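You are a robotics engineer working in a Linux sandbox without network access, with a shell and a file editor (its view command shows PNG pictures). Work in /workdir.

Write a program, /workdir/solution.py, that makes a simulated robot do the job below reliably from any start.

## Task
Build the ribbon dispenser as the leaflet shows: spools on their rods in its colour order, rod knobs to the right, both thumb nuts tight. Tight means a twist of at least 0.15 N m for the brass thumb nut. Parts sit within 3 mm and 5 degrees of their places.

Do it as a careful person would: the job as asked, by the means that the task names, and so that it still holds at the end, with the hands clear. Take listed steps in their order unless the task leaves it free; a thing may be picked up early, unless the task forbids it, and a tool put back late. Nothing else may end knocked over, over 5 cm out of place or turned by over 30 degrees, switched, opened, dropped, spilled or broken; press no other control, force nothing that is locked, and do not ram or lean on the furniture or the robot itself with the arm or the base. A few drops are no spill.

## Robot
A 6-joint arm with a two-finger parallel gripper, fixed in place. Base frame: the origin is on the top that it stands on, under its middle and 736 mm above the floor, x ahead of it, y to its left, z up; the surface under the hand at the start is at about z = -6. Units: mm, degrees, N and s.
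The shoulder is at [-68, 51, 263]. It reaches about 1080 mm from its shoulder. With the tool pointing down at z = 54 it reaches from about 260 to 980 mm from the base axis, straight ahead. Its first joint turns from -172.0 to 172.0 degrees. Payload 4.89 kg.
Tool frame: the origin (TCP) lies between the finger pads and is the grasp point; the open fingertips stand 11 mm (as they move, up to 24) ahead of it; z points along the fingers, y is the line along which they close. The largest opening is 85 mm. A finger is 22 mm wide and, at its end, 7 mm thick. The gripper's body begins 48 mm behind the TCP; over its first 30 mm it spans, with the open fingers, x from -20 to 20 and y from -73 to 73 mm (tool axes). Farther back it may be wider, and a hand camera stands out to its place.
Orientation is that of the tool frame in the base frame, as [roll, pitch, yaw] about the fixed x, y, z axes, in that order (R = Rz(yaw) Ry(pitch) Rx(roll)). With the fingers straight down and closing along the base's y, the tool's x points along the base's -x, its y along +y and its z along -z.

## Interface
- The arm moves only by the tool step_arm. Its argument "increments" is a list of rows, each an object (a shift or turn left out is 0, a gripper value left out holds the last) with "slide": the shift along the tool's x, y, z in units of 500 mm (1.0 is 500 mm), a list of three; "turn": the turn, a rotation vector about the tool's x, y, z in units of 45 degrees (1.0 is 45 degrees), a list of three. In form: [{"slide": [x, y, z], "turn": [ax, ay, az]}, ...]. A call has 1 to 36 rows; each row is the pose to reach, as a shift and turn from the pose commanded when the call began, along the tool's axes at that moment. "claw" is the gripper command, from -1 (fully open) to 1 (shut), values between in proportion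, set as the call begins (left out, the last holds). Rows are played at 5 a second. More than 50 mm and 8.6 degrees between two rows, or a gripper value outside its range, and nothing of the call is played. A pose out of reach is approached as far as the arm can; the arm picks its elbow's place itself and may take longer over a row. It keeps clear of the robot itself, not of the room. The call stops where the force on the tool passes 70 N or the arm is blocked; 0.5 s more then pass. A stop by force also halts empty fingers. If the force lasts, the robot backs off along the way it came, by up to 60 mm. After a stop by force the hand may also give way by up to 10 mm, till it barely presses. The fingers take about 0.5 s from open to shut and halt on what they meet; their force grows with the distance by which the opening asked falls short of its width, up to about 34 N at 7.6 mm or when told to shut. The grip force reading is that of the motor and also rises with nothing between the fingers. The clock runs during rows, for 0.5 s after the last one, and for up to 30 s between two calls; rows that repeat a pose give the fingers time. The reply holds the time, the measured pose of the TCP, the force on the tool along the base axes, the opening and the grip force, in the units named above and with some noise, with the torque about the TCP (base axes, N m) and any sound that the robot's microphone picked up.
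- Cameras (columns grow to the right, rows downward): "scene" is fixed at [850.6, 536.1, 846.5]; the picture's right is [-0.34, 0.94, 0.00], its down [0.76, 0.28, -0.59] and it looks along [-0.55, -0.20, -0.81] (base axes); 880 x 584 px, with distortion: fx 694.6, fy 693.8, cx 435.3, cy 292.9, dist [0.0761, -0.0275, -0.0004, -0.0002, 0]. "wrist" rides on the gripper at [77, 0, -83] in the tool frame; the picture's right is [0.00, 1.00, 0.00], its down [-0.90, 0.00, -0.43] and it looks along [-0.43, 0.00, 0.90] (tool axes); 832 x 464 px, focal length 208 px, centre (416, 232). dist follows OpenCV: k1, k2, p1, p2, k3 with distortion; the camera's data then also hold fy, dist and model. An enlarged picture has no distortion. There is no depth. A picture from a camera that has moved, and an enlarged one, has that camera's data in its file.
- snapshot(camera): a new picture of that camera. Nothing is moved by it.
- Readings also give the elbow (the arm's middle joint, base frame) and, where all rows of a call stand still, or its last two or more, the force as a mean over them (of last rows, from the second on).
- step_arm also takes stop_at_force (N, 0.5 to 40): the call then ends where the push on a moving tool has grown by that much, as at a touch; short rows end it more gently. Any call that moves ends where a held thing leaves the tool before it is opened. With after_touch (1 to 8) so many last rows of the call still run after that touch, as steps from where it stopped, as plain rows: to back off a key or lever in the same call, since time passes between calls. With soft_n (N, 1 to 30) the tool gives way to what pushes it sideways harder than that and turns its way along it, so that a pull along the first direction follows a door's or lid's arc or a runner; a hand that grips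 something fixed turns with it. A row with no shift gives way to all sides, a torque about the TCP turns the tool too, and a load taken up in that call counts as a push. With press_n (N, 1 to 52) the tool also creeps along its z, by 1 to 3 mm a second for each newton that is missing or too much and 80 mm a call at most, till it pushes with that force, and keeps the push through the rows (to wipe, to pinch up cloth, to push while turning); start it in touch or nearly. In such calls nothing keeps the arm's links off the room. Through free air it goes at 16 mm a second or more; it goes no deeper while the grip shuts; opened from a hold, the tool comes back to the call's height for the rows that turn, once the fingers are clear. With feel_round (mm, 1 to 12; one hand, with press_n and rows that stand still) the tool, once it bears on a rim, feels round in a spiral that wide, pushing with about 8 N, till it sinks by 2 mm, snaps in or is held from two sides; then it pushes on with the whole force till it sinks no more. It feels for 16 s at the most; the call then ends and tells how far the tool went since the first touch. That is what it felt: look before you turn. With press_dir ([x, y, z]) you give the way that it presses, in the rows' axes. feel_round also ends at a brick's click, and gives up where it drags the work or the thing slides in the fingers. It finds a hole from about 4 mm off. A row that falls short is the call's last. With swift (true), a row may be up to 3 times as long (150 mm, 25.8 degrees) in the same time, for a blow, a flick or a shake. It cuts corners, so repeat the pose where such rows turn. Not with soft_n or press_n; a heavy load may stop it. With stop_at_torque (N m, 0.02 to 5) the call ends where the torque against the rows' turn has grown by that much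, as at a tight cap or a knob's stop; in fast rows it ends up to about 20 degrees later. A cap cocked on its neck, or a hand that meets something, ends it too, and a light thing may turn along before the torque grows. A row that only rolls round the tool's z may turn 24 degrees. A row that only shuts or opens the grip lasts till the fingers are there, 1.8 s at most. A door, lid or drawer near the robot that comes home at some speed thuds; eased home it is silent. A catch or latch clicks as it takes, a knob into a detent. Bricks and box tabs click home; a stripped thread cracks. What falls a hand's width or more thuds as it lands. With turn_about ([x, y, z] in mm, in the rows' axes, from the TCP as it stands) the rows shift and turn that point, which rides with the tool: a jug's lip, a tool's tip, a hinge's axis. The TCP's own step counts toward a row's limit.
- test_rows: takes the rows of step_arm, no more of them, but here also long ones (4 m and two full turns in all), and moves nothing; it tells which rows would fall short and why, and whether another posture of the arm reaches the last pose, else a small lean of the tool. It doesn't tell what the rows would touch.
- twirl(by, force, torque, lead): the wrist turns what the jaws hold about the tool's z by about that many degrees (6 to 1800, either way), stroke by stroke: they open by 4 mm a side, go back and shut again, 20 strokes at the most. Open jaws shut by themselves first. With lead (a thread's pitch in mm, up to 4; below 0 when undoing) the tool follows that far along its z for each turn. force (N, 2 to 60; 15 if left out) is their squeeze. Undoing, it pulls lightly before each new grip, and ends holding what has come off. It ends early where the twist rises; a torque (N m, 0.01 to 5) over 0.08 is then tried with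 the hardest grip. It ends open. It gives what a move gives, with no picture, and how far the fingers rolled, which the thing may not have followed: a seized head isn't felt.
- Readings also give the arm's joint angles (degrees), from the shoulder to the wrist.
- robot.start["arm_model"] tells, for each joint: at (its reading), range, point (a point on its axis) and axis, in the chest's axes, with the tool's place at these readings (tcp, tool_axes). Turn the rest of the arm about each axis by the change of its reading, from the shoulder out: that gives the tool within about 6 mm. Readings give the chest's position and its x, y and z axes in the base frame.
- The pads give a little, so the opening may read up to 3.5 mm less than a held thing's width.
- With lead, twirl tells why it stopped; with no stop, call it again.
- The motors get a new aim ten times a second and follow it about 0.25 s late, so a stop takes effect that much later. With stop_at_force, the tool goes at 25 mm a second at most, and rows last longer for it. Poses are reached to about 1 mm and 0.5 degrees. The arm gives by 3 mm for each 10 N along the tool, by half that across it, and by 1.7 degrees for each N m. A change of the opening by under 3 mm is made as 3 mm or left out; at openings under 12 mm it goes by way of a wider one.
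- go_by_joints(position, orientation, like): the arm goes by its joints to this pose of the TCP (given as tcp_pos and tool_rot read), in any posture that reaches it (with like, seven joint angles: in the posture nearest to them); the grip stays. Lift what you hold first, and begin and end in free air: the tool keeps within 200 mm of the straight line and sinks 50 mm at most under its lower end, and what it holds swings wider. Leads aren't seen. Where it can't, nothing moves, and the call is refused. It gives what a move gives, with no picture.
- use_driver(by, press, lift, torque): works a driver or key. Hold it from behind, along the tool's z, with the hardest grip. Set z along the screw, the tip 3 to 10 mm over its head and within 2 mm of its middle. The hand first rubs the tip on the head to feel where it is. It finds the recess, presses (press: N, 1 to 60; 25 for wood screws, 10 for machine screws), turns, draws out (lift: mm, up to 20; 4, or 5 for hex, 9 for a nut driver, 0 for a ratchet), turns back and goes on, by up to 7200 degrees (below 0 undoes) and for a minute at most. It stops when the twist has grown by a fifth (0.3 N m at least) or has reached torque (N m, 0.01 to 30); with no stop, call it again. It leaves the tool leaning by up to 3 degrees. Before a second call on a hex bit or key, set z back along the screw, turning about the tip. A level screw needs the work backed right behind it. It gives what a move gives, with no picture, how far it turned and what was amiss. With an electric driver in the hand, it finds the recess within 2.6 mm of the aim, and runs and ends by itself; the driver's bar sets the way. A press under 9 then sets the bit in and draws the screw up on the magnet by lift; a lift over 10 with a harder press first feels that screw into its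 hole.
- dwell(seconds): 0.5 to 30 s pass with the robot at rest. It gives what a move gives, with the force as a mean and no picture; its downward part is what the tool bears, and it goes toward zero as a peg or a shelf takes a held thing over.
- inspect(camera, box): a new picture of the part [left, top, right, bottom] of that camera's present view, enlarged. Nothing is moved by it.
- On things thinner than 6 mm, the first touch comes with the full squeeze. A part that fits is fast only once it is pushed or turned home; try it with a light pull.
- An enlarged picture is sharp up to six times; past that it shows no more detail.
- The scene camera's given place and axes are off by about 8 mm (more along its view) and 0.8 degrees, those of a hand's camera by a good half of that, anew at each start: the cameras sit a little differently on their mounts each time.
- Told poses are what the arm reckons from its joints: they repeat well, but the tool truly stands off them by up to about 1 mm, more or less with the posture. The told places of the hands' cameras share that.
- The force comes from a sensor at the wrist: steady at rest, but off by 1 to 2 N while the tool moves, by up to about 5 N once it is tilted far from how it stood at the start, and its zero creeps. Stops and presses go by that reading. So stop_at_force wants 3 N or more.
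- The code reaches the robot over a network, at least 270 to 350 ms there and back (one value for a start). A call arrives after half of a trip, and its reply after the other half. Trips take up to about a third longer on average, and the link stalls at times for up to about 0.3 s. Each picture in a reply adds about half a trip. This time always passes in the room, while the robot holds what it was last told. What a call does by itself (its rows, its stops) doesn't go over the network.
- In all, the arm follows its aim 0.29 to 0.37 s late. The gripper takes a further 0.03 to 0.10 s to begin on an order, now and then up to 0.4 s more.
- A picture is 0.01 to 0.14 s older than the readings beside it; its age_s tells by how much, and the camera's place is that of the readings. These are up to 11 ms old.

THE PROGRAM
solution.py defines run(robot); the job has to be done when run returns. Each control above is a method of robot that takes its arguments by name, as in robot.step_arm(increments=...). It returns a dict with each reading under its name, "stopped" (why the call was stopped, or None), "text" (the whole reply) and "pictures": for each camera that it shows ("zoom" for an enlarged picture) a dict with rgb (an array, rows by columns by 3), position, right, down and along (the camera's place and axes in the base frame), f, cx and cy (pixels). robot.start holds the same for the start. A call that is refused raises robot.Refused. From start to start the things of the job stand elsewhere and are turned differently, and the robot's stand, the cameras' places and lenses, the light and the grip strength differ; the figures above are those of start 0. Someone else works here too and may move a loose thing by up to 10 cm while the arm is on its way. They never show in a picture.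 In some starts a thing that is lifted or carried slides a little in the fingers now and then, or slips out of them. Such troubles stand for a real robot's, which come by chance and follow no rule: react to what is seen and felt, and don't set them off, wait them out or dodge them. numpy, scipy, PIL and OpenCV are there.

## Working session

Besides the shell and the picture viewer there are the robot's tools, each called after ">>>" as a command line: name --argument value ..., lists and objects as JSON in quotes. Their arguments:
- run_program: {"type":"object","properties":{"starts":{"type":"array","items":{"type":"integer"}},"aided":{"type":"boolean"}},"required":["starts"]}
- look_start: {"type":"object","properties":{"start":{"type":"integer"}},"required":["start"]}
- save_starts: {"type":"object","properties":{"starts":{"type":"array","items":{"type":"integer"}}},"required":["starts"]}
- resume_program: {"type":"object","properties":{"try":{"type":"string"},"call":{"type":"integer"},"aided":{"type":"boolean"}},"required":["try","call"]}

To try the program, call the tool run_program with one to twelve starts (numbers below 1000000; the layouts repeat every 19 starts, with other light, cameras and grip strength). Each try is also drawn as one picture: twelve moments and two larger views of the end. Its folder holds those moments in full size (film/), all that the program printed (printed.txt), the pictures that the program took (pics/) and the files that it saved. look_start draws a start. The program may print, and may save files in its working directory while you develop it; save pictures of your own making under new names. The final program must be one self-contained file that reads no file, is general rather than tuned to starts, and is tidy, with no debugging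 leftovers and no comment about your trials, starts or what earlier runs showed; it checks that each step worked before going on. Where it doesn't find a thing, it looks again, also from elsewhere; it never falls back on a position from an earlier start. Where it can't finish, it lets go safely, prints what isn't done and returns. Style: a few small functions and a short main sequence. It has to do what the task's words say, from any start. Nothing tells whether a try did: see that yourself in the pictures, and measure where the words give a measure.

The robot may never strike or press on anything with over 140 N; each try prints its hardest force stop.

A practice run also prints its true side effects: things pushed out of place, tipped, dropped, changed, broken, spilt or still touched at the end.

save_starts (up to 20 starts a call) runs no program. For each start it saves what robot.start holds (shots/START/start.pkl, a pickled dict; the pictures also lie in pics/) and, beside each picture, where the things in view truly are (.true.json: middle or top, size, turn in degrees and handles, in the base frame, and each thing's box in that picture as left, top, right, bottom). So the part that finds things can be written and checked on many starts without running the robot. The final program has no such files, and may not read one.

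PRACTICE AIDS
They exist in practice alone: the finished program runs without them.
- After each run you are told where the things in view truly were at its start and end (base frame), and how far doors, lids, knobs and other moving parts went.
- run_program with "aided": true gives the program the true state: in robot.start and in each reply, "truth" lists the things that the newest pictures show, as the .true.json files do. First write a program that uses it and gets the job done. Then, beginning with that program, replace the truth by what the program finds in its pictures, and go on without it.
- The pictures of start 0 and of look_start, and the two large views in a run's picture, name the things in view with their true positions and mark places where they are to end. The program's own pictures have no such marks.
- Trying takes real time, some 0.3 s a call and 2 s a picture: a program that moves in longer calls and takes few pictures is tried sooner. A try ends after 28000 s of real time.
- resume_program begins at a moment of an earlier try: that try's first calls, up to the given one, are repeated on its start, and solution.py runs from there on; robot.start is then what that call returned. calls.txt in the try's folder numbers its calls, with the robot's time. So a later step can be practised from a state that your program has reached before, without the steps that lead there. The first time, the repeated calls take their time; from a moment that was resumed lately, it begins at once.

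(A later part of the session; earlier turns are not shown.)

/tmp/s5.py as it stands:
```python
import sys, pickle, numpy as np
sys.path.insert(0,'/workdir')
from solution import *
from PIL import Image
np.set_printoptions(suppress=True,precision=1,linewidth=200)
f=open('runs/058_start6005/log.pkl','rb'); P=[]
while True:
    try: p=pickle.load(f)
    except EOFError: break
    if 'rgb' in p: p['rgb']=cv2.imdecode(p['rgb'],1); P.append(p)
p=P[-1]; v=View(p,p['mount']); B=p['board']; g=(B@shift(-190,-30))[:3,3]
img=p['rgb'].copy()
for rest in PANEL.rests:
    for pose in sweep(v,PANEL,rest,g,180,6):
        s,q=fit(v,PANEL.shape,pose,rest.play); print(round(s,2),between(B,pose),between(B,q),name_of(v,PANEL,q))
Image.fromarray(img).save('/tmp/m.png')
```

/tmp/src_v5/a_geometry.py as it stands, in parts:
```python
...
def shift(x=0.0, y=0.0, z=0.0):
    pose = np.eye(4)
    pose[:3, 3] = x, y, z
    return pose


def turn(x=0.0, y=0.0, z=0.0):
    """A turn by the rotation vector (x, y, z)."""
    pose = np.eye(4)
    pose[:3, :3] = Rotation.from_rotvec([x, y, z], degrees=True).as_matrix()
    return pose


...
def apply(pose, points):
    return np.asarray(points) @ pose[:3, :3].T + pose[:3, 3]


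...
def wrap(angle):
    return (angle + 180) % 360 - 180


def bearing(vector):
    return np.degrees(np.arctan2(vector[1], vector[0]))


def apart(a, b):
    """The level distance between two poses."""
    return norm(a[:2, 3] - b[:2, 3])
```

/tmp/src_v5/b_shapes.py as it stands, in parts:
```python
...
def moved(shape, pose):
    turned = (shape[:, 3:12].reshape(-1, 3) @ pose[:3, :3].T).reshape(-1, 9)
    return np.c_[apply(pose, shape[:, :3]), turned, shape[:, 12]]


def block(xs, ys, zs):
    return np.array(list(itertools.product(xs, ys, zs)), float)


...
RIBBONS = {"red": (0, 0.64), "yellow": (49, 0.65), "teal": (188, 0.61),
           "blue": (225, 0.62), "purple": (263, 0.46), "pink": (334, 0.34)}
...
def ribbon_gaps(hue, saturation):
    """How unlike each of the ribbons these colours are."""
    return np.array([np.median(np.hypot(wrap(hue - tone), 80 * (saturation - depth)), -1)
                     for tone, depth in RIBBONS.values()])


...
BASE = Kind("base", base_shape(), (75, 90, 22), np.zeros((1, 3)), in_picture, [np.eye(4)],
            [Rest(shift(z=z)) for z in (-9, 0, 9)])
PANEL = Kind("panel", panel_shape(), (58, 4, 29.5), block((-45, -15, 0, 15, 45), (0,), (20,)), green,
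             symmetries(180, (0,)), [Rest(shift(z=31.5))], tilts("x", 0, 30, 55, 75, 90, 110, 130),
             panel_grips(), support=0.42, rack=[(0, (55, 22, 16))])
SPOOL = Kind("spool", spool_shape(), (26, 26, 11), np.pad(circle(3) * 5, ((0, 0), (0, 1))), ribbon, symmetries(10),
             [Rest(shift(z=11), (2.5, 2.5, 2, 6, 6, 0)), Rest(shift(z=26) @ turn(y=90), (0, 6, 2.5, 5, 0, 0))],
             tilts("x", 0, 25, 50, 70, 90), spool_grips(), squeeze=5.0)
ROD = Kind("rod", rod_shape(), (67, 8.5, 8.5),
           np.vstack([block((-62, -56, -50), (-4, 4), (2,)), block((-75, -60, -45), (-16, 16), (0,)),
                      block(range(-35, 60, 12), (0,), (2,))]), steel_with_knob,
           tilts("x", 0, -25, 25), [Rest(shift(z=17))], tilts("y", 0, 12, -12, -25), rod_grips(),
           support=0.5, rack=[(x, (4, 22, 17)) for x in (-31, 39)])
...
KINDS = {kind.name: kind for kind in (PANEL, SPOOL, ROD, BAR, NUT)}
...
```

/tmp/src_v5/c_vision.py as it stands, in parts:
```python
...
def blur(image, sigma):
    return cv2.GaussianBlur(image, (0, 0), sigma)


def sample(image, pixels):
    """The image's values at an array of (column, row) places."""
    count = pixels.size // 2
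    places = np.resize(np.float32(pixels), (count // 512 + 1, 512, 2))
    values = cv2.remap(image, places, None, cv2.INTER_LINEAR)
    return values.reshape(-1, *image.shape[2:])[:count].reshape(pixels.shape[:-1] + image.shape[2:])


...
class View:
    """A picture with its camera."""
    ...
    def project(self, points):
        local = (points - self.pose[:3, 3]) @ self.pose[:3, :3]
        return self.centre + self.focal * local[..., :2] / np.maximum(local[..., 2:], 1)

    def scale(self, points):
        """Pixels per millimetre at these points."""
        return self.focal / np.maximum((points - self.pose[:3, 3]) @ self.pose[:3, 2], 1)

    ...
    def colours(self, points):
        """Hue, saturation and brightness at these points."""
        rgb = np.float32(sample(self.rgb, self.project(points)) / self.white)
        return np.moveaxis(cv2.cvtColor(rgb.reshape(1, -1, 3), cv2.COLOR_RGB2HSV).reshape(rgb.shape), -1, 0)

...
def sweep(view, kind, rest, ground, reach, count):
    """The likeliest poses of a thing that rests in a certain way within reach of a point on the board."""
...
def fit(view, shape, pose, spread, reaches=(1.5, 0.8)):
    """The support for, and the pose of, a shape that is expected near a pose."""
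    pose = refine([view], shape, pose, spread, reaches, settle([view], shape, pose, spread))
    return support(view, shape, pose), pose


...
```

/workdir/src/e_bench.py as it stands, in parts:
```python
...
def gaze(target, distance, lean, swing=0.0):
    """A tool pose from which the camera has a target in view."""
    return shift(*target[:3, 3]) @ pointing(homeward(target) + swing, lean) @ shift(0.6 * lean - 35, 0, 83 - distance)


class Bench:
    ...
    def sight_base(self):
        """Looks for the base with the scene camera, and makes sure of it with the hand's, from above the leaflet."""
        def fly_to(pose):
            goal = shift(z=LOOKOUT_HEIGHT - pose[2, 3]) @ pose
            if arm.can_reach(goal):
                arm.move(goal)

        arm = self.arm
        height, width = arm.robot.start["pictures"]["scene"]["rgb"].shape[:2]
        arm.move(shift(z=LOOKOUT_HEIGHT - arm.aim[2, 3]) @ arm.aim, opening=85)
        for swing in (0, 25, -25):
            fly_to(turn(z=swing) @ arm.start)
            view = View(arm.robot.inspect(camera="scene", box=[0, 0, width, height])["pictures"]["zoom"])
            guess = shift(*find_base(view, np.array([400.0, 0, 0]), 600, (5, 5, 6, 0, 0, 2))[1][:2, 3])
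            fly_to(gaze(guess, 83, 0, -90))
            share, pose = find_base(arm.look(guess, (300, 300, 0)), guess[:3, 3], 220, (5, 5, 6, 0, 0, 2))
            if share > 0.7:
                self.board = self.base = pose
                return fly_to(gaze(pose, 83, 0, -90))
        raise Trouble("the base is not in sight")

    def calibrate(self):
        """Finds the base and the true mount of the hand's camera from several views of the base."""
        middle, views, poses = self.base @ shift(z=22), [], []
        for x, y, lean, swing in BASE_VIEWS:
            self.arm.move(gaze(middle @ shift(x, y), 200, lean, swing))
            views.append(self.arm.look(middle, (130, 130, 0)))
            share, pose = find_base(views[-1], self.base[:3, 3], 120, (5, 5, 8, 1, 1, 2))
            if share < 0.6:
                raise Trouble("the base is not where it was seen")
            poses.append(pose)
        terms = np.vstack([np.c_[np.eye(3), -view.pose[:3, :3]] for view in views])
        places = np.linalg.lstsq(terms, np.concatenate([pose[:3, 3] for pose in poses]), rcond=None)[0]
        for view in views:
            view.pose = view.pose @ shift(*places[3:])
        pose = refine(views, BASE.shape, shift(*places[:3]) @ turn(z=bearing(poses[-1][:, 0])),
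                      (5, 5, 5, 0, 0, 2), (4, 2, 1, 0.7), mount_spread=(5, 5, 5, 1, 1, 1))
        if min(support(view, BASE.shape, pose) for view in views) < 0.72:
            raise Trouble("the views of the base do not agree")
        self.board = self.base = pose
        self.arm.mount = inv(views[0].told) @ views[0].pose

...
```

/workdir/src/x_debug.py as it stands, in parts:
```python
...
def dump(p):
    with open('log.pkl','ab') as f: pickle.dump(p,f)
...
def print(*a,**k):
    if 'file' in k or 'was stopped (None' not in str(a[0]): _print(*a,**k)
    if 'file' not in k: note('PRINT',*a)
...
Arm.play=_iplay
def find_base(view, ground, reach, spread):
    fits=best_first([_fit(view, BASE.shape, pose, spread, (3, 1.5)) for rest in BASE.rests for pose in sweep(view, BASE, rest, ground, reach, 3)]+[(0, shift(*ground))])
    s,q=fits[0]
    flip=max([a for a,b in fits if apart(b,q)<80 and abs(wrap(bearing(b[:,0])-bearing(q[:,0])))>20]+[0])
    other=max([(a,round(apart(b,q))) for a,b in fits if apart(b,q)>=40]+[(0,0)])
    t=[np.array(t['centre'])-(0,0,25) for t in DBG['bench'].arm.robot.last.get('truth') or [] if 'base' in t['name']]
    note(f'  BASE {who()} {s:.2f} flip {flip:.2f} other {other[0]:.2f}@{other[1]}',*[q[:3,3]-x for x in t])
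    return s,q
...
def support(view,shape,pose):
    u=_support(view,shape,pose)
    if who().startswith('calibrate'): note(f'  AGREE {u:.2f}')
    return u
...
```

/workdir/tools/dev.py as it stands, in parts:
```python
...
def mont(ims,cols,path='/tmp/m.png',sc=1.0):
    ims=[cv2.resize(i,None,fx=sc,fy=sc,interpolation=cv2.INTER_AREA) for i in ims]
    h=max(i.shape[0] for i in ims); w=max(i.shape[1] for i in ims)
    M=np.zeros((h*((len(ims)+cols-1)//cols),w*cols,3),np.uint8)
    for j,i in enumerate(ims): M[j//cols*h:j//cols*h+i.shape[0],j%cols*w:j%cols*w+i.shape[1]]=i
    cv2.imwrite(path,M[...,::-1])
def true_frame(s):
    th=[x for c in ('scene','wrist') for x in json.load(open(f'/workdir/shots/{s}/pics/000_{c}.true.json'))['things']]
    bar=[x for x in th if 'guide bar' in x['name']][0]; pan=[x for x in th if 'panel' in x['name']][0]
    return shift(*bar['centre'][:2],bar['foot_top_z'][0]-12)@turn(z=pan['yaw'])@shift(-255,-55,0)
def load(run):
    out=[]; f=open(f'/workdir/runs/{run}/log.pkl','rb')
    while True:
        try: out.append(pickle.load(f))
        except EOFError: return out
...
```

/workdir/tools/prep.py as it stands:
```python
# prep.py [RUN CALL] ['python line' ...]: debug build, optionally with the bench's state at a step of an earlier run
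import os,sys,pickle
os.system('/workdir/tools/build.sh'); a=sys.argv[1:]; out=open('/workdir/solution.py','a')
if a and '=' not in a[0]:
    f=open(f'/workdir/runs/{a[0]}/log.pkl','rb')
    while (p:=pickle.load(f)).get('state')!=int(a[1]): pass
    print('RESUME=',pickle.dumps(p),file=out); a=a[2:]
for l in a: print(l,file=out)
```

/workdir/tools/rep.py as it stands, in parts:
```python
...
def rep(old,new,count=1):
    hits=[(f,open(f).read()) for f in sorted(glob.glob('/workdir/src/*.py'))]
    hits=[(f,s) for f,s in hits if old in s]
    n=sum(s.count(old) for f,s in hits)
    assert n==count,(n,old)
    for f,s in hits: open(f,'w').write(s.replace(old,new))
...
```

View /tmp/m.png

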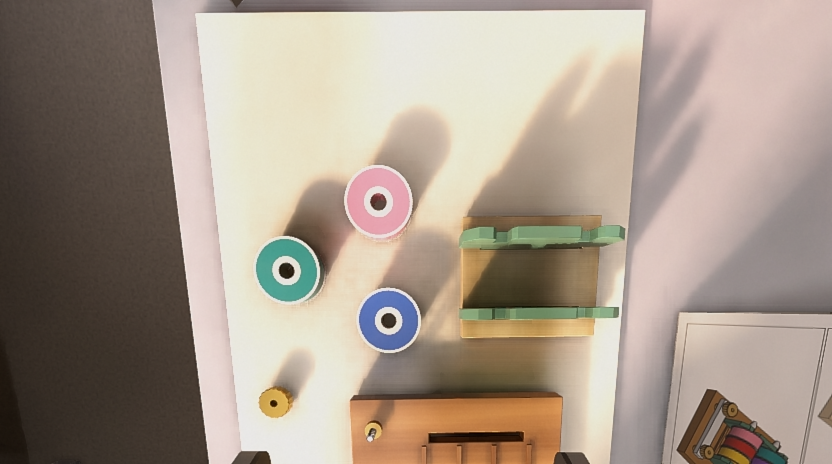

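```bash
cd /workdir && sed -n 112,150p src/b_shapes.py; sed -n 256,290p src/b_shapes.py; cat tools/bench_survey.py | head -60; cat >> /tmp/s5.py <<'EOF'
print('white',v.white.round(2).tolist())
for x in (-200,-145):
    pose=B@shift(x,59.5,31.5)@turn(z=90); c=v.colours(apply(pose,PANEL.spots)); print(x,c[0],c[1]*100,c[2],fit(v,PANEL.shape,pose,rest.play)[0])
EOF
python3 /tmp/s5.py; ls runs/*/log.pkl | wc -l
```

```text
def finger_solids(opening):
    """The corners of the pads, fingers and links, in the tool frame."""
    half, tip = opening / 2, fingertip(opening)
    pad = block((-11, 11), (half - 0.8, half + 7.5), (tip - 38, tip))
    finger = block((-8, 8), (half, half + 14), (tip - 48, tip - 9))
    links = np.vstack([block((-19.5, 19.5), (half, half + 31), (tip - 56, tip - 38)),
                       block((-19.5, 19.5), (6, 45 + half * 0.65), (-85,))])
    return [solid * (1, side, 1) for solid in (pad, finger, links) for side in (1, -1)]


def hand_points(opening):
    """Points all over the fingers, the hand's body, its camera and the wrist, in the tool frame."""
    rest = [block((-38, 38), (-38, 38), (-78, -125)), block((-55, -33), (-18, 18), (-85, -122)),
            block((64, 98), (-12, 12), (-85, -118)), block((-50, 50), (-50, 50), (-125, -200, -290))]
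    return np.vstack([np.linspace(a, b, 5) for solid in finger_solids(opening) + rest
                      for a, b in itertools.combinations(solid, 2)])


# ---------------------------------------------------------------- the kit
# Colour tests take hue, saturation and brightness at a kind's spots, for one pose or many.

RIBBONS = {"red": (0, 0.64), "yellow": (49, 0.65), "teal": (188, 0.61),
           "blue": (225, 0.62), "purple": (263, 0.46), "pink": (334, 0.34)}


def in_picture(hue, saturation, brightness):
    return brightness.min(-1) > 0


def ribbon_gaps(hue, saturation):
    """How unlike each of the ribbons these colours are."""
    return np.array([np.median(np.hypot(wrap(hue - tone), 80 * (saturation - depth)), -1)
                     for tone, depth in RIBBONS.values()])


def ribbon(hue, saturation, brightness):
    return ribbon_gaps(hue, saturation).min(0) < 20


SPOOL = Kind("spool", spool_shape(), (26, 26, 11), np.pad(circle(3) * 5, ((0, 0), (0, 1))), ribbon, symmetries(10),
             [Rest(shift(z=11), (2.5, 2.5, 2, 6, 6, 0)), Rest(shift(z=26) @ turn(y=90), (0, 6, 2.5, 5, 0, 0))],
             tilts("x", 0, 25, 50, 70, 90), spool_grips(), squeeze=5.0)
ROD = Kind("rod", rod_shape(), (67, 8.5, 8.5),
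           np.vstack([block((-62, -56, -50), (-4, 4), (2,)), block((-75, -60, -45), (-16, 16), (0,)),
                      block(range(-35, 60, 12), (0,), (2,))]), steel_with_knob,
           tilts("x", 0, -25, 25), [Rest(shift(z=17))], tilts("y", 0, 12, -12, -25), rod_grips(),
           support=0.5, rack=[(x, (4, 22, 17)) for x in (-31, 39)])
BAR = Kind("bar", bar_shape(), (64, 10, 4.5), block((-36, -12, 12, 36), (-4, 4), (0,)), steel, symmetries(180),
           [Rest(shift(z=16.5))], tilts("x", 0, 35, 65, 90), bar_grips(),
           support=0.6, rack=[(x, (4, 22, 12)) for x in (-35, 35)])
NUT = Kind("nut", nut_shape(), (13, 13, 7.5), np.zeros((1, 3)), in_picture, symmetries(10),
           [Rest(shift(z=7.5))], tilts("x", 0, 40, 90), nut_grips())
KINDS = {kind.name: kind for kind in (PANEL, SPOOL, ROD, BAR, NUT)}
# How some parts look once they are fitted, and the share of these edges that a picture has to show.
FITTED = {SPOOL: (spool_shape(ribbon_weight=3), 0.6), ROD: (rod_shape(bare_length=12), 0.4)}


def fallen_rests(kind):
    """How a part may lie once it has fallen: on the board, or on top of something."""
    points = body_points(kind.half)
    return [Rest(shift(z=floor - apply(tilt, points)[:, 2].min()) @ tilt, (4, 4, 4, 7, 7, 7))
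            for tilt in kind.tilts for floor in (0, 14, 28, 48)]


def squared(kind, pose):
    """A round part's pose, turned about its axis till its y is level; an axis all but upright or level is made so."""
    if kind is ROD:
        return pose @ turn(x=-np.degrees(np.arctan2(pose[2, 1], pose[2, 2])))
    if kind not in (SPOOL, NUT):
        return pose
    tilt = np.degrees(np.arctan2(norm(pose[:2, 2]), pose[2, 2]))
    square = 90 * round(tilt / 90)
    level_y = turn(z=bearing(pose[:, 2])) @ turn(y=square if abs(tilt - square) < 5 else tilt)
    return shift(*pose[:3, 3]) @ level_y
# recall and false finds of find_parts on the survey pictures of aided runs
exec(open('/workdir/tools/dev.py').read())
from multiprocessing import Pool
cv2.setNumThreads(1)
def short(n):
    for k in list(RIBBONS)+['panel','rod','bar','nut']:
        if k in n.split(): return k
def one(run):
    P=[p for p in load(run) if 'rgb' in p]; out=[]; sh={}
    for n,p in enumerate(P):
        if n<5 or not p.get('truth') or p['held'] is not None or p['tool'][2,3]-p['board'][2,3]<205: continue
        v=mkview(p); T=p['board']
        ray=v.pose[:3,:3]@np.r_[((416,232)-v.centre)/v.focal,1]; g=v.pose[:3,3]+ray*(T[2,3]-v.pose[2,3])/ray[2]
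        off=lambda c: distances(np.r_[c[:2],T[2,3]],T,BASE.half)>0
        ps=[q for q in find_parts(v,g,180) if off(q.pose[:3,3])]
        tr=[(short(t['name']),np.array(t['centre'])) for t in p['truth'] if short(t['name']) and off(np.array(t['centre']))]
        for q in ps:
            s=support(v,q.kind.shape,q.pose)
            if not any(nm==q.name and norm(c-q.pose[:3,3])<5 for nm,c in tr): out.append(f"v{n} FALSE {q.name} {s:.2f} {between(T,q.pose)[:2].round()}")
            else: sh.setdefault(q.kind.name,[]).append(s)
        for nm,c in tr:
            if norm(c[:2]-g[:2])<140 and v.shows(c+unit(block(*[(-1,1)]*2,(0,)))*30).all() and not any(nm==q.name and norm(c-q.pose[:3,3])<5 for q in ps): out.append(f"v{n} MISS {nm} {apply(inv(T),c).round()}")
    return run,out,sh
with Pool(2) as pool:
    tot={}
    for run,out,sh in pool.imap(one,sys.argv[1:]):
        print(run,'; '.join(out))
        for k in sh: tot.setdefault(k,[]).extend(sh[k])
    for k in tot: print(k,len(tot[k]),np.percentile(tot[k],[0,5,50]))
0.52 [-199.6   58.3   31.5    0.     0.    88.1] [-199.9   59.5   31.5    0.     0.    90. ] panel
white [1.08, 0.99, 0.93]
-200 [135.6 131.6 132.1 133.9 142.7] [25.8 24.5 23.9 24.2 26.8] [157.6 153.6 153.6 156.6 174.8] 0.4946808510638298
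-145 [126.1 126.1 126.  133.1 141. ] [27.5 27.5 27.1 26.2 25.8] [139.4 139.4 137.4 149.5 173.8] 0.5512820512820513
114
```

>>> save_starts --starts '[7000,7001,7002,7003,7004,7005,7006,7007,7008,7009,7010,7011,7012,7013,7014,7015,7016,7017,7018,7019]'

```text
shots/7000: start.pkl, pics/000_scene.true.json, pics/000_wrist.true.json
shots/7001: start.pkl, pics/000_scene.true.json, pics/000_wrist.true.json
shots/7002: start.pkl, pics/000_scene.true.json, pics/000_wrist.true.json
shots/7003: start.pkl, pics/000_scene.true.json, pics/000_wrist.true.json
shots/7004: start.pkl, pics/000_scene.true.json, pics/000_wrist.true.json
shots/7005: start.pkl, pics/000_scene.true.json, pics/000_wrist.true.json
shots/7006: start.pkl, pics/000_scene.true.json, pics/000_wrist.true.json
shots/7007: start.pkl, pics/000_scene.true.json, pics/000_wrist.true.json
shots/7008: start.pkl, pics/000_scene.true.json, pics/000_wrist.true.json
shots/7009: start.pkl, pics/000_scene.true.json, pics/000_wrist.true.json
shots/7010: start.pkl, pics/000_scene.true.json, pics/000_wrist.true.json
shots/7011: start.pkl, pics/000_scene.true.json, pics/000_wrist.true.json
shots/7012: start.pkl, pics/000_scene.true.json, pics/000_wrist.true.json
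shots/7013: start.pkl, pics/000_scene.true.json, pics/000_wrist.true.json
shots/7014: start.pkl, pics/000_scene.true.json, pics/000_wrist.true.json
shots/7015: start.pkl, pics/000_scene.true.json, pics/000_wrist.true.json
shots/7016: start.pkl, pics/000_scene.true.json, pics/000_wrist.true.json
shots/7017: start.pkl, pics/000_scene.true.json, pics/000_wrist.true.json
shots/7018: start.pkl, pics/000_scene.true.json, pics/000_wrist.true.json
shots/7019: start.pkl, pics/000_scene.true.json, pics/000_wrist.true.json
```

```bash
cd /workdir && ls shots/7000 shots/7000/pics; head -c 900 shots/7000/pics/000_wrist.true.json; cat tools/dev.py
```

```text
shots/7000:
pics
start.pkl

shots/7000/pics:
000_scene.json
000_scene.png
000_scene.true.json
000_wrist.json
000_wrist.png
000_wrist.true.json
{"time_s": 0.0, "things": [{"name": "green side panel", "centre": [347.0, 197.0, 35.0], "size": [8.0, 116.0, 59.0], "yaw": 1.0, "tilt": 0, "foot_top_z": [5.0, 64.0], "box": [398, 36, 484, 57]}, {"name": "green side panel", "centre": [402.0, 198.0, 35.0], "size": [8.0, 116.0, 59.0], "yaw": 1.0, "tilt": 0, "foot_top_z": [5.0, 64.0], "box": [400, 87, 480, 100]}, {"name": "spool rod", "centre": [692.0, 195.0, 20.0], "size": [17.0, 17.0, 134.0], "yaw": -179.0, "tilt": 90, "foot_top_z": [10.0, 30.0], "box": [399, 247, 460, 255]}, {"name": "spool rod", "centre": [747.0, 196.0, 20.0], "size": [17.0, 17.0, 134.0], "yaw": -179.0, "tilt": 90, "foot_top_z": [10.0, 30.0], "box": [401, 268, 459, 275]}, {"name": "pink ribbon spool", "centre": [320.0, 76.0, 14.0], "size": [52.0, 51.0, 22.0], "yaw": 1.0, "tilt": 0, "foot_top_z": [3.0, 25.0], "box": [336, 0, 376, 54]}, {"name": "red ribbon spool", "centreimport glob,json,pickle,time,sys,os
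for f in sorted(glob.glob('/workdir/src/[a-w]_*.py')): exec(compile(open(f).read(),f,'exec'))
np.set_printoptions(suppress=True,precision=2,linewidth=170)
def overlay(view,items,img=None):
    im=view.rgb.copy() if img is None else img
    if img is None: im[view.clear==0]=im[view.clear==0]//2+np.uint8([60,0,60])
    for shape,pose in items:
        rows=view.facing(shape,pose)
        if not len(rows): continue
        px,_=view.draw(rows,pose); ok=view.match(rows,pose,0.7)[2]
        for p,o in zip(px,ok): cv2.circle(im,tuple(np.int32(p*16)),16,(0,255,0) if o else (255,0,0),-1,cv2.LINE_AA,4)
    return im
def mont(ims,cols,path='/tmp/m.png',sc=1.0):
    ims=[cv2.resize(i,None,fx=sc,fy=sc,interpolation=cv2.INTER_AREA) for i in ims]
    h=max(i.shape[0] for i in ims); w=max(i.shape[1] for i in ims)
    M=np.zeros((h*((len(ims)+cols-1)//cols),w*cols,3),np.uint8)
    for j,i in enumerate(ims): M[j//cols*h:j//cols*h+i.shape[0],j%cols*w:j%cols*w+i.shape[1]]=i
    cv2.imwrite(path,M[...,::-1])
def true_frame(s):
    th=[x for c in ('scene','wrist') for x in json.load(open(f'/workdir/shots/{s}/pics/000_{c}.true.json'))['things']]
    bar=[x for x in th if 'guide bar' in x['name']][0]; pan=[x for x in th if 'panel' in x['name']][0]
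    return shift(*bar['centre'][:2],bar['foot_top_z'][0]-12)@turn(z=pan['yaw'])@shift(-255,-55,0)
def load(run):
    out=[]; f=open(f'/workdir/runs/{run}/log.pkl','rb')
    while True:
        try: out.append(pickle.load(f))
        except EOFError: return out
def mkview(p,mount=None):
    p=dict(p); p['rgb']=cv2.imdecode(p['rgb'],1)
    v=View(p,p['mount'] if mount is None else mount); v.hide(apply(p['tool'],s) for s in finger_solids(p['opening'])); v.tool=p['tool']
    return v
```

>>> save_starts --starts '[7020,7021,7022,7023,7024,7025,7026,7027,7028,7029,7030,7031,7032,7033,7034,7035,7036,7037,7038,7039]'

```text
shots/7020: start.pkl, pics/000_scene.true.json, pics/000_wrist.true.json
shots/7021: start.pkl, pics/000_scene.true.json, pics/000_wrist.true.json
shots/7022: start.pkl, pics/000_scene.true.json, pics/000_wrist.true.json
shots/7023: start.pkl, pics/000_scene.true.json, pics/000_wrist.true.json
shots/7024: start.pkl, pics/000_scene.true.json, pics/000_wrist.true.json
shots/7025: start.pkl, pics/000_scene.true.json, pics/000_wrist.true.json
shots/7026: start.pkl, pics/000_scene.true.json, pics/000_wrist.true.json
shots/7027: start.pkl, pics/000_scene.true.json, pics/000_wrist.true.json
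shots/7028: start.pkl, pics/000_scene.true.json, pics/000_wrist.true.json
shots/7029: start.pkl, pics/000_scene.true.json, pics/000_wrist.true.json
shots/7030: start.pkl, pics/000_scene.true.json, pics/000_wrist.true.json
shots/7031: start.pkl, pics/000_scene.true.json, pics/000_wrist.true.json
shots/7032: start.pkl, pics/000_scene.true.json, pics/000_wrist.true.json
shots/7033: start.pkl, pics/000_scene.true.json, pics/000_wrist.true.json
shots/7034: start.pkl, pics/000_scene.true.json, pics/000_wrist.true.json
shots/7035: start.pkl, pics/000_scene.true.json, pics/000_wrist.true.json
shots/7036: start.pkl, pics/000_scene.true.json, pics/000_wrist.true.json
shots/7037: start.pkl, pics/000_scene.true.json, pics/000_wrist.true.json
shots/7038: start.pkl, pics/000_scene.true.json, pics/000_wrist.true.json
shots/7039: start.pkl, pics/000_scene.true.json, pics/000_wrist.true.json
```

>>> save_starts --starts '[7040,7041,7042,7043,7044,7045,7046,7047,7048,7049,7050,7051,7052,7053,7054,7055,7056,7057,7058,7059]'

```text
shots/7040: start.pkl, pics/000_scene.true.json, pics/000_wrist.true.json
shots/7041: start.pkl, pics/000_scene.true.json, pics/000_wrist.true.json
shots/7042: start.pkl, pics/000_scene.true.json, pics/000_wrist.true.json
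shots/7043: start.pkl, pics/000_scene.true.json, pics/000_wrist.true.json
shots/7044: start.pkl, pics/000_scene.true.json, pics/000_wrist.true.json
shots/7045: start.pkl, pics/000_scene.true.json, pics/000_wrist.true.json
shots/7046: start.pkl, pics/000_scene.true.json, pics/000_wrist.true.json
shots/7047: start.pkl, pics/000_scene.true.json, pics/000_wrist.true.json
shots/7048: start.pkl, pics/000_scene.true.json, pics/000_wrist.true.json
shots/7049: start.pkl, pics/000_scene.true.json, pics/000_wrist.true.json
shots/7050: start.pkl, pics/000_scene.true.json, pics/000_wrist.true.json
shots/7051: start.pkl, pics/000_scene.true.json, pics/000_wrist.true.json
shots/7052: start.pkl, pics/000_scene.true.json, pics/000_wrist.true.json
shots/7053: start.pkl, pics/000_scene.true.json, pics/000_wrist.true.json
shots/7054: start.pkl, pics/000_scene.true.json, pics/000_wrist.true.json
shots/7055: start.pkl, pics/000_scene.true.json, pics/000_wrist.true.json
shots/7056: start.pkl, pics/000_scene.true.json, pics/000_wrist.true.json
shots/7057: start.pkl, pics/000_scene.true.json, pics/000_wrist.true.json
shots/7058: start.pkl, pics/000_scene.true.json, pics/000_wrist.true.json
shots/7059: start.pkl, pics/000_scene.true.json, pics/000_wrist.true.json
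```

>>> save_starts --starts '[7060,7061,7062,7063,7064,7065,7066,7067,7068,7069,7070,7071,7072,7073,7074,7075,7076,7077,7078,7079]'

```text
shots/7060: start.pkl, pics/000_scene.true.json, pics/000_wrist.true.json
shots/7061: start.pkl, pics/000_scene.true.json, pics/000_wrist.true.json
shots/7062: start.pkl, pics/000_scene.true.json, pics/000_wrist.true.json
shots/7063: start.pkl, pics/000_scene.true.json, pics/000_wrist.true.json
shots/7064: start.pkl, pics/000_scene.true.json, pics/000_wrist.true.json
shots/7065: start.pkl, pics/000_scene.true.json, pics/000_wrist.true.json
shots/7066: start.pkl, pics/000_scene.true.json, pics/000_wrist.true.json
shots/7067: start.pkl, pics/000_scene.true.json, pics/000_wrist.true.json
shots/7068: start.pkl, pics/000_scene.true.json, pics/000_wrist.true.json
shots/7069: start.pkl, pics/000_scene.true.json, pics/000_wrist.true.json
shots/7070: start.pkl, pics/000_scene.true.json, pics/000_wrist.true.json
shots/7071: start.pkl, pics/000_scene.true.json, pics/000_wrist.true.json
shots/7072: start.pkl, pics/000_scene.true.json, pics/000_wrist.true.json
shots/7073: start.pkl, pics/000_scene.true.json, pics/000_wrist.true.json
shots/7074: start.pkl, pics/000_scene.true.json, pics/000_wrist.true.json
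shots/7075: start.pkl, pics/000_scene.true.json, pics/000_wrist.true.json
shots/7076: start.pkl, pics/000_scene.true.json, pics/000_wrist.true.json
shots/7077: start.pkl, pics/000_scene.true.json, pics/000_wrist.true.json
shots/7078: start.pkl, pics/000_scene.true.json, pics/000_wrist.true.json
shots/7079: start.pkl, pics/000_scene.true.json, pics/000_wrist.true.json
```

>>> save_starts --starts '[7080,7081,7082,7083,7084,7085,7086,7087,7088,7089,7090,7091,7092,7093,7094,7095,7096,7097,7098,6005]'

```text
shots/7080: start.pkl, pics/000_scene.true.json, pics/000_wrist.true.json
shots/7081: start.pkl, pics/000_scene.true.json, pics/000_wrist.true.json
shots/7082: start.pkl, pics/000_scene.true.json, pics/000_wrist.true.json
shots/7083: start.pkl, pics/000_scene.true.json, pics/000_wrist.true.json
shots/7084: start.pkl, pics/000_scene.true.json, pics/000_wrist.true.json
shots/7085: start.pkl, pics/000_scene.true.json, pics/000_wrist.true.json
shots/7086: start.pkl, pics/000_scene.true.json, pics/000_wrist.true.json
shots/7087: start.pkl, pics/000_scene.true.json, pics/000_wrist.true.json
shots/7088: start.pkl, pics/000_scene.true.json, pics/000_wrist.true.json
shots/7089: start.pkl, pics/000_scene.true.json, pics/000_wrist.true.json
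shots/7090: start.pkl, pics/000_scene.true.json, pics/000_wrist.true.json
shots/7091: start.pkl, pics/000_scene.true.json, pics/000_wrist.true.json
shots/7092: start.pkl, pics/000_scene.true.json, pics/000_wrist.true.json
shots/7093: start.pkl, pics/000_scene.true.json, pics/000_wrist.true.json
shots/7094: start.pkl, pics/000_scene.true.json, pics/000_wrist.true.json
shots/7095: start.pkl, pics/000_scene.true.json, pics/000_wrist.true.json
shots/7096: start.pkl, pics/000_scene.true.json, pics/000_wrist.true.json
shots/7097: start.pkl, pics/000_scene.true.json, pics/000_wrist.true.json
shots/7098: start.pkl, pics/000_scene.true.json, pics/000_wrist.true.json
shots/6005: start.pkl, pics/000_scene.true.json, pics/000_wrist.true.json
```

```bash
cd /workdir && cat > tools/col0.py <<'EOF'
# fits the laid-out parts in the start wrist pictures and stores crops with poses
exec(open('/workdir/tools/dev.py').read())
from multiprocessing import Pool
cv2.setNumThreads(1)
def short(n):
    for k in list(RIBBONS)+['panel','rod','bar','nut','base']:
        if k in n.split(): return k
def one(d):
    s=pickle.load(open(d+'/start.pkl','rb')); p=s['pictures']['wrist']; v=View(p)
    th={(x['name'],tuple(x['centre'])):x for c in ('scene','wrist') for x in json.load(open(f'{d}/pics/000_{c}.true.json'))['things']}.values()
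    try: T=true_frame(os.path.basename(d))
    except Exception: return None
    parts=[]
    for x in th:
        n=short(x['name'])
        if n in(None,'base'): continue
        parts.append((n,shift(*x['centre'])@turn(z=bearing(T[:,0])+90)))
    shape=np.vstack([moved(KINDS.get(n,SPOOL).shape,inv(T)@q) for n,q in parts if n in RIBBONS or n=='bar']+[BASE.shape])
    u,F=fit(v,shape,T,(6,6,6,1,1,1),(4,2,1.5))
    return dict(start=os.path.basename(d),u=u,pic=p,board=F,parts=[(n,F@inv(T)@q) for n,q in parts])
with Pool(2) as pool: R=[r for r in pool.map(one,sorted(glob.glob('/workdir/shots/*'))) if r]
pickle.dump(R,open('/tmp/col.pkl','wb')); print(len(R),np.percentile([r['u'] for r in R],[0,5,50]))
EOF
OMP_NUM_THREADS=1 python3 tools/col0.py
```

```text
131 [0.47 0.52 0.68]
```

```bash
cd /workdir && cat > tools/col1.py <<'EOF'
exec(open('/workdir/tools/dev.py').read())
R=pickle.load(open('/tmp/col.pkl','rb'))
def crop(v,T,q):
    g=np.r_[q[:2,3],T[2,3]]; line=np.linspace(-185,185,200)
    px=v.project(np.dstack([*np.meshgrid(line,line),np.zeros((200,200))])+g)
    return sample(v.rgb,px)
def w_none(rgb): return np.ones(3)
def w_all(rgb):
    p=np.float32(rgb[::4,::4].reshape(-1,3)); p=np.vstack([p[p.min(1)>60],np.ones(3)]); return np.median(p/p.mean(1,keepdims=True),0)
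def w_bright(rgb):
    p=np.float32(rgb[::4,::4].reshape(-1,3)); p=np.vstack([p[(p.min(1)>60)&(p.max(1)<250)],np.ones(3)]); p=p[p.min(1)>=np.median(p.min(1))]; return np.median(p/p.mean(1,keepdims=True),0)
V=[View(r['pic']) for r in R]
for wn,wf in (('now',white_of),('none',w_none),('all',w_all),('bright',w_bright)):
    S={}
    for r,v in zip(R,V):
        for n,q in r['parts']:
            k=KINDS.get(n,SPOOL); px=v.project(q[:3,3])
            if not(15<px[1]<290 and 20<px[0]<810) or v.scale(q[:3,3])<0.45 or n=='nut': continue
            v.white=wf(crop(v,r['board'],q))
            spots=k.spots if k is not SPOOL else k.spots*17.3/norm(k.spots[0])
            if k is PANEL: spots=block((-10,-5,0,5,10),(0,),(28,))
            if k is ROD: spots=k.spots[12:]
            h,s,b=v.colours(apply(q,spots))
            if n in RIBBONS: h=RIBBONS[n][0]+wrap(h-RIBBONS[n][0])
            g=ribbon_gaps(h,s); own=list(RIBBONS).index(n) if n in RIBBONS else 0
            S.setdefault(n,[]).append((np.median(h),100*np.median(s),np.median(b),g[own],np.delete(g,own).min()-g[own],int(r['start'])))
    print(wn)
    for n,a in S.items():
        a=np.array(a); pc=lambda i:np.percentile(a[:,i],[0,3,50,97,100]).round().astype(int)
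        print(f'  {n:7}{len(a):4} hue',pc(0),'sd %.1f'%a[:,0].std(),'sat',pc(1),*(['gap',pc(3)[2:],'lead',pc(4)[:3],int(a[a[:,3].argmax(),5])] if n in RIBBONS else [int(a[a[:,1].argmax(),5]),int(a[a[:,0].argmin(),5])]))
    if wn=='now': pickle.dump(S,open('/tmp/colS.pkl','wb'))
EOF
python3 tools/col1.py
```

```text
now
  panel   161 hue [  0 144 164 173 178] sd 20.7 sat [ 0 16 27 32 34] 7066 7047
  pink     75 hue [272 290 327 339 342] sd 13.1 sat [ 8 10 22 36 38] gap [16 47 64] lead [-26   4  33] 7079
  teal    101 hue [147 179 188 198 200] sd 6.8 sat [11 17 51 64 66] gap [10 39 56] lead [ 4  8 28] 7073
  blue     99 hue [215 221 224 229 230] sd 2.5 sat [11 21 53 66 69] gap [ 7 33 65] lead [-11   7  28] 7077
  rod     142 hue [ 42 126 218 244 250] sd 31.0 sat [ 1  2  6 15 20] 7062 3014
  red      51 hue [-51 -44  -7   8   9] sd 12.2 sat [ 9 11 26 54 64] gap [33 69 79] lead [-28 -26  -5] 7091
  yellow   79 hue [34 43 49 70 72] sd 6.9 sat [12 14 34 57 58] gap [26 43 44] lead [ 7 15 30] 4
  purple   79 hue [233 241 257 265 268] sd 6.8 sat [12 13 27 44 47] gap [17 35 38] lead [ 3  7 25] 7083
  bar      48 hue [ 30 121 217 226 227] sd 34.5 sat [ 3  3  6 15 20] 7071 1
none
  panel   161 hue [  0  80 141 172 176] sd 27.2 sat [ 0 13 22 31 34] 3000 7047
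  pink     75 hue [277 315 348 377 382] sd 18.2 sat [ 9 12 27 42 44] gap [19 48 60] lead [-17 -12  13] 7036
  teal    101 hue [ 80 142 180 196 208] sd 17.9 sat [ 6 12 44 63 64] gap [ 19  62 116] lead [-55   7  32] 7073
  blue     99 hue [214 216 226 270 378] sd 18.8 sat [ 6 10 46 64 65] gap [ 14  60 157] lead [-113  -17   20] 7077
  rod     142 hue [  0  10  43 341 356] sd 101.2 sat [ 0  1  9 22 28] 7087 7056
  red      51 hue [-13 -10   5  20  22] sd 7.7 sat [11 16 33 60 70] gap [26 44 60] lead [-13  -8   7] 7030
  yellow   79 hue [24 30 44 56 68] sd 7.9 sat [21 23 40 62 70] gap [22 36 42] lead [-3  6 29] 7027
  purple   79 hue [247 256 280 343 359] sd 24.4 sat [ 7  8 22 44 49] gap [ 29  84 101] lead [-58 -49  22] 2
  bar      48 hue [ 10  13  60 296 327] sd 96.5 sat [ 3  3 10 18 28] 7087 3013
all
  panel   161 hue [  0 143 163 173 176] sd 20.7 sat [ 0 15 27 32 34] 7066 7047
  pink     75 hue [288 293 328 339 342] sd 10.4 sat [ 8 11 22 36 38] gap [16 44 48] lead [-2 10 33] 7046
  teal    101 hue [141 179 187 198 200] sd 7.0 sat [11 17 48 64 66] gap [12 39 61] lead [ 4  8 29] 7073
  blue     99 hue [219 221 224 229 230] sd 2.3 sat [11 17 53 66 69] gap [ 7 36 65] lead [-12   5  28] 7077
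  rod     142 hue [ 42 123 218 256 322] sd 34.9 sat [ 1  2  6 15 20] 7062 3014
  red      51 hue [-46 -35  -6   8   9] sd 11.0 sat [ 9 11 26 54 64] gap [33 60 79] lead [-28 -25  -5] 7091
  yellow   79 hue [35 42 49 63 68] sd 5.8 sat [12 15 34 57 58] gap [26 43 43] lead [ 7 15 30] 7090
  purple   79 hue [233 241 258 265 268] sd 6.6 sat [12 13 27 44 47] gap [17 35 38] lead [ 3  7 25] 7083
  bar      48 hue [ 11 134 217 227 230] sd 34.1 sat [ 2  3  6 15 19] 7071 1
bright
  panel   161 hue [  0 139 161 172 175] sd 21.1 sat [ 0 15 27 32 33] 7066 7047
  pink     75 hue [275 300 329 340 344] sd 10.8 sat [ 7 11 23 36 39] gap [14 40 61] lead [-21  13  33] 7079
  teal    101 hue [136 174 187 199 200] sd 8.3 sat [11 16 48 64 65] gap [13 42 66] lead [ 4  8 29] 7073
  blue     99 hue [214 221 224 229 230] sd 2.5 sat [10 17 52 65 69] gap [ 8 37 68] lead [-14   3  28] 7077
  rod     142 hue [ 35  84 219 255 333] sd 39.1 sat [ 1  2  5 14 18] 7010 7059
  red      51 hue [-48 -37  -6   8   9] sd 11.1 sat [ 9 11 26 54 64] gap [32 61 79] lead [-30 -26  -5] 7091
  yellow   79 hue [33 42 48 64 69] sd 6.1 sat [13 15 34 57 59] gap [26 42 43] lead [ 7 15 29] 7090
  purple   79 hue [235 244 260 265 269] sd 6.3 sat [11 13 26 44 47] gap [17 34 38] lead [ 5  9 27] 7083
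  bar      48 hue [ 25 126 218 227 228] sd 33.4 sat [ 2  3  7 16 20] 7071 1
```

```bash
cd /workdir && cat > tools/col2.py <<'EOF'
exec(open('/workdir/tools/dev.py').read())
R=pickle.load(open('/tmp/col.pkl','rb')); M=[]; ims={}
for r in R:
    v=View(r['pic']); T=r['board']
    g=apply(T,np.dstack([*np.meshgrid(np.linspace(-300,300,300),np.linspace(120,-170,145)),np.zeros((145,300))]))
    px=v.project(g); im=sample(v.rgb,px); ok=(px[...,1]>3)&(px[...,1]<290)&(px[...,0]>3)&(px[...,0]<829)
    p=np.float32(im[ok]); w=np.median(p/p.mean(1,keepdims=True).clip(1),0)
    gray=np.float32(v.rgb).mean(2); noise=np.median(abs(gray-blur(gray,1.5))[50:280])
    q=p[(p.min(1)>60)&(p.min(1)>0.6*p.max(1))]; rb=np.log(q[:,0]/q[:,2])
    # hues from the most saturated pixels of each spool
    hs=[]
    for n,pose in r['parts']:
        if n in RIBBONS:
            c=v.project(pose[:3,3])
            if not(15<c[1]<290): hs.append(0); continue
            v.white=w; h,s,b=v.colours(apply(pose,block(range(-24,25,3),range(-24,25,3),(5,)))); d=wrap(h-RIBBONS[n][0]); s=s*(abs(d)<50)*(b>60); hs.append(np.median(d[np.argsort(-s)[:30]]))
    M.append((w[0]/w[2],w[1],(p.max(1)>=250).mean(),np.median(p.mean(1)),noise,np.subtract(*np.percentile(rb,[90,10])),*hs)); ims[r['start']]=cv2.putText(im*ok[...,None].astype(np.uint8),r['start'],(5,15),0,0.5,(255,0,0),2)
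M=np.array(M); S=np.array([r['start'] for r in R]); pick=[]
for i,n in enumerate(['r/b','g','over','bright','noise','mixed']+[n for n,_ in R[0]['parts'] if n in RIBBONS]):
    o=np.argsort(M[:,i]); print(f'{n:7}',[(str(S[j]),round(float(M[j,i]),2)) for j in o[:3]],'%.2f'%np.median(M[:,i]),[(str(S[j]),round(float(M[j,i]),2)) for j in o[-3:]]); pick+=[S[j] for j in (*o[:2],*o[-2:])] if i<6 else []
mont([ims[s] for s in dict.fromkeys(pick)],4)
EOF
python3 tools/col2.py
```

```text
r/b     [('1108', 0.92), ('7036', 0.93), ('7075', 0.97)] 1.18 [('7073', 1.39), ('7021', 1.43), ('7087', 1.49)]
g       [('7055', 0.95), ('7027', 0.95), ('6005', 0.95)] 1.00 [('7036', 1.07), ('7071', 1.08), ('7087', 1.08)]
over    [('1027', 0.0), ('14', 0.0), ('1129', 0.0)] 0.00 [('10', 0.47), ('7086', 0.47), ('1', 0.58)]
bright  [('7013', 113.0), ('7057', 117.0), ('3014', 120.67)] 156.00 [('10', 226.0), ('7086', 226.0), ('1', 235.0)]
noise   [('7032', 0.52), ('14', 0.59), ('7064', 0.61)] 1.09 [('7080', 1.99), ('7053', 2.16), ('7017', 2.17)]
mixed   [('3012', 0.04), ('7003', 0.06), ('7087', 0.07)] 0.19 [('7069', 0.49), ('1108', 0.57), ('7036', 0.57)]
pink    [('4', -21.79), ('7065', -20.95), ('7079', -20.41)] 0.00 [('7026', 18.19), ('7077', 20.51), ('7016', 21.83)]
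red     [('7001', -12.99), ('3013', -10.98), ('3014', -10.71)] 0.00 [('7092', 6.53), ('2', 8.71), ('7037', 11.86)]
yellow  [('7002', -12.71), ('7056', -9.85), ('7086', -8.2)] 0.00 [('7092', 7.66), ('4', 8.68), ('7025', 11.05)]
teal    [('7039', -167.42), ('7010', -7.68), ('7002', -6.85)] 0.00 [('7026', 8.92), ('7021', 9.0), ('7076', 10.96)]
purple  [('7065', -44.13), ('7029', -9.17), ('7097', -7.79)] -0.52 [('12', 2.93), ('7092', 3.13), ('1', 4.95)]
blue    [('7001', -4.5), ('4', -3.99), ('7002', -3.87)] 0.00 [('7038', 3.16), ('7076', 3.58), ('7057', 3.82)]
```

View /tmp/m.png

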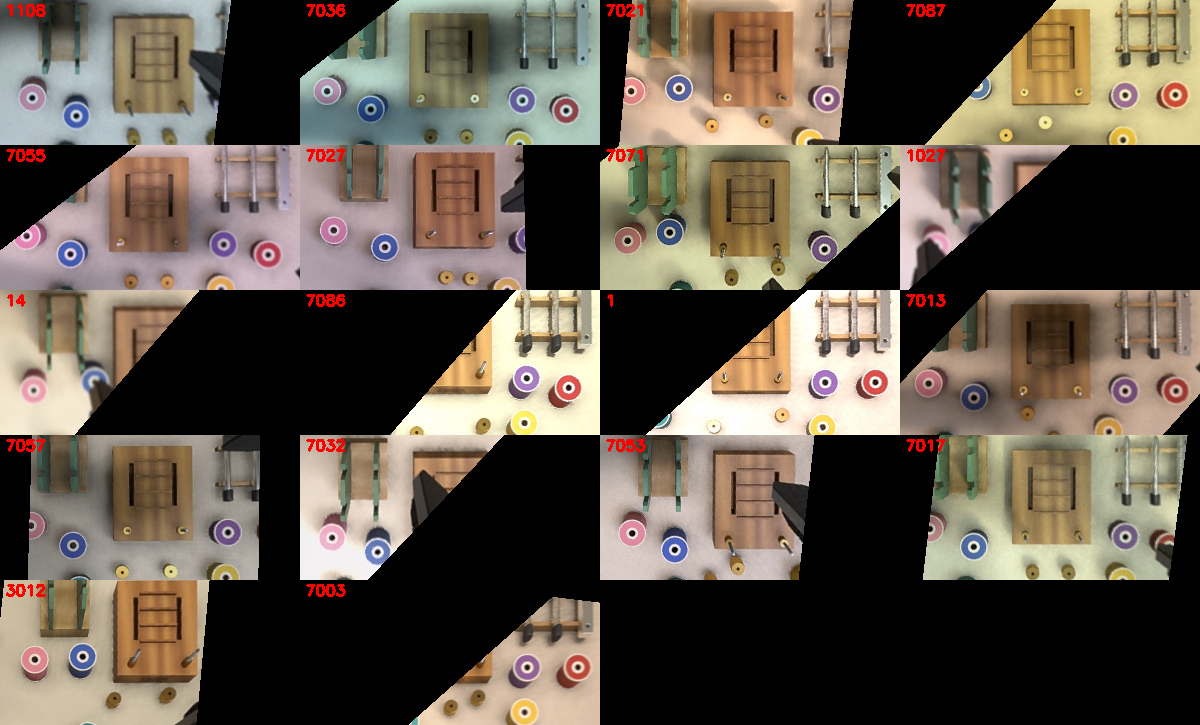

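```bash
cd /workdir && cat > /tmp/e.py <<'EOF'
exec(open('tools/rep.py').read())
rep('''def find_base(view, ground, reach, spread):
    """The support for, and the pose of, the dispenser's base within reach of a point on the board."""
    fits = [fit(view, BASE.shape, pose, spread, (3, 1.5))
            for rest in BASE.rests for pose in sweep(view, BASE, rest, ground, reach, 3)]
''','''def find_base(view, ground, reach, spread=(5, 5, 6, 0, 0, 2), ruled_out=()):
    """The support for, and the pose of, the dispenser's base within reach of a point on the board."""
    fits = [fit(view, BASE.shape, pose, spread, (3, 1.5))
            for rest in BASE.rests for pose in sweep(view, BASE, rest, ground, reach, 3 + 2 * len(ruled_out))
            if all(apart(pose, place) > 150 for place in ruled_out)]
''',1)
rep('''        arm = self.arm
        height, width''','''        arm, tried = self.arm, []
        height, width''',1)
rep('''            guess = shift(*find_base(view, np.array([400.0, 0, 0]), 600, (5, 5, 6, 0, 0, 2))[1][:2, 3])
''','''            guess = shift(*find_base(view, np.array([400.0, 0, 0]), 600, ruled_out=tried)[1][:2, 3])
''',1)
rep('''guess[:3, 3], 220, (5, 5, 6, 0, 0, 2))
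            if share > 0.7:
                self.board = self.base = pose
                return fly_to(gaze(pose, 83, 0, -90))
''','''guess[:3, 3], 220)
            if share > 0.72:
                self.board = self.base = pose
                return fly_to(gaze(pose, 83, 0, -90))
            tried.append(guess)
''',1)
rep('if min(support(view, BASE.shape, pose) for view in views) < 0.72:','if np.mean([support(view, BASE.shape, pose) for view in views]) < 0.7:',1)
EOF
python3 /tmp/e.py; python3 - <<'EOF'
p='/workdir/src/x_debug.py'; s=open(p).read()
s=s.replace("def find_base(view, ground, reach, spread):","def find_base(view, ground, reach, spread=(5, 5, 6, 0, 0, 2), ruled_out=()):").replace("sweep(view, BASE, rest, ground, reach, 3)]+","sweep(view, BASE, rest, ground, reach, 3+2*len(ruled_out)) if all(apart(pose, place) > 150 for place in ruled_out)]+")
open(p,'w').write(s)
EOF
python3 tools/prep.py 'run=bearings_only'
```

```text
1634 solution.py
```

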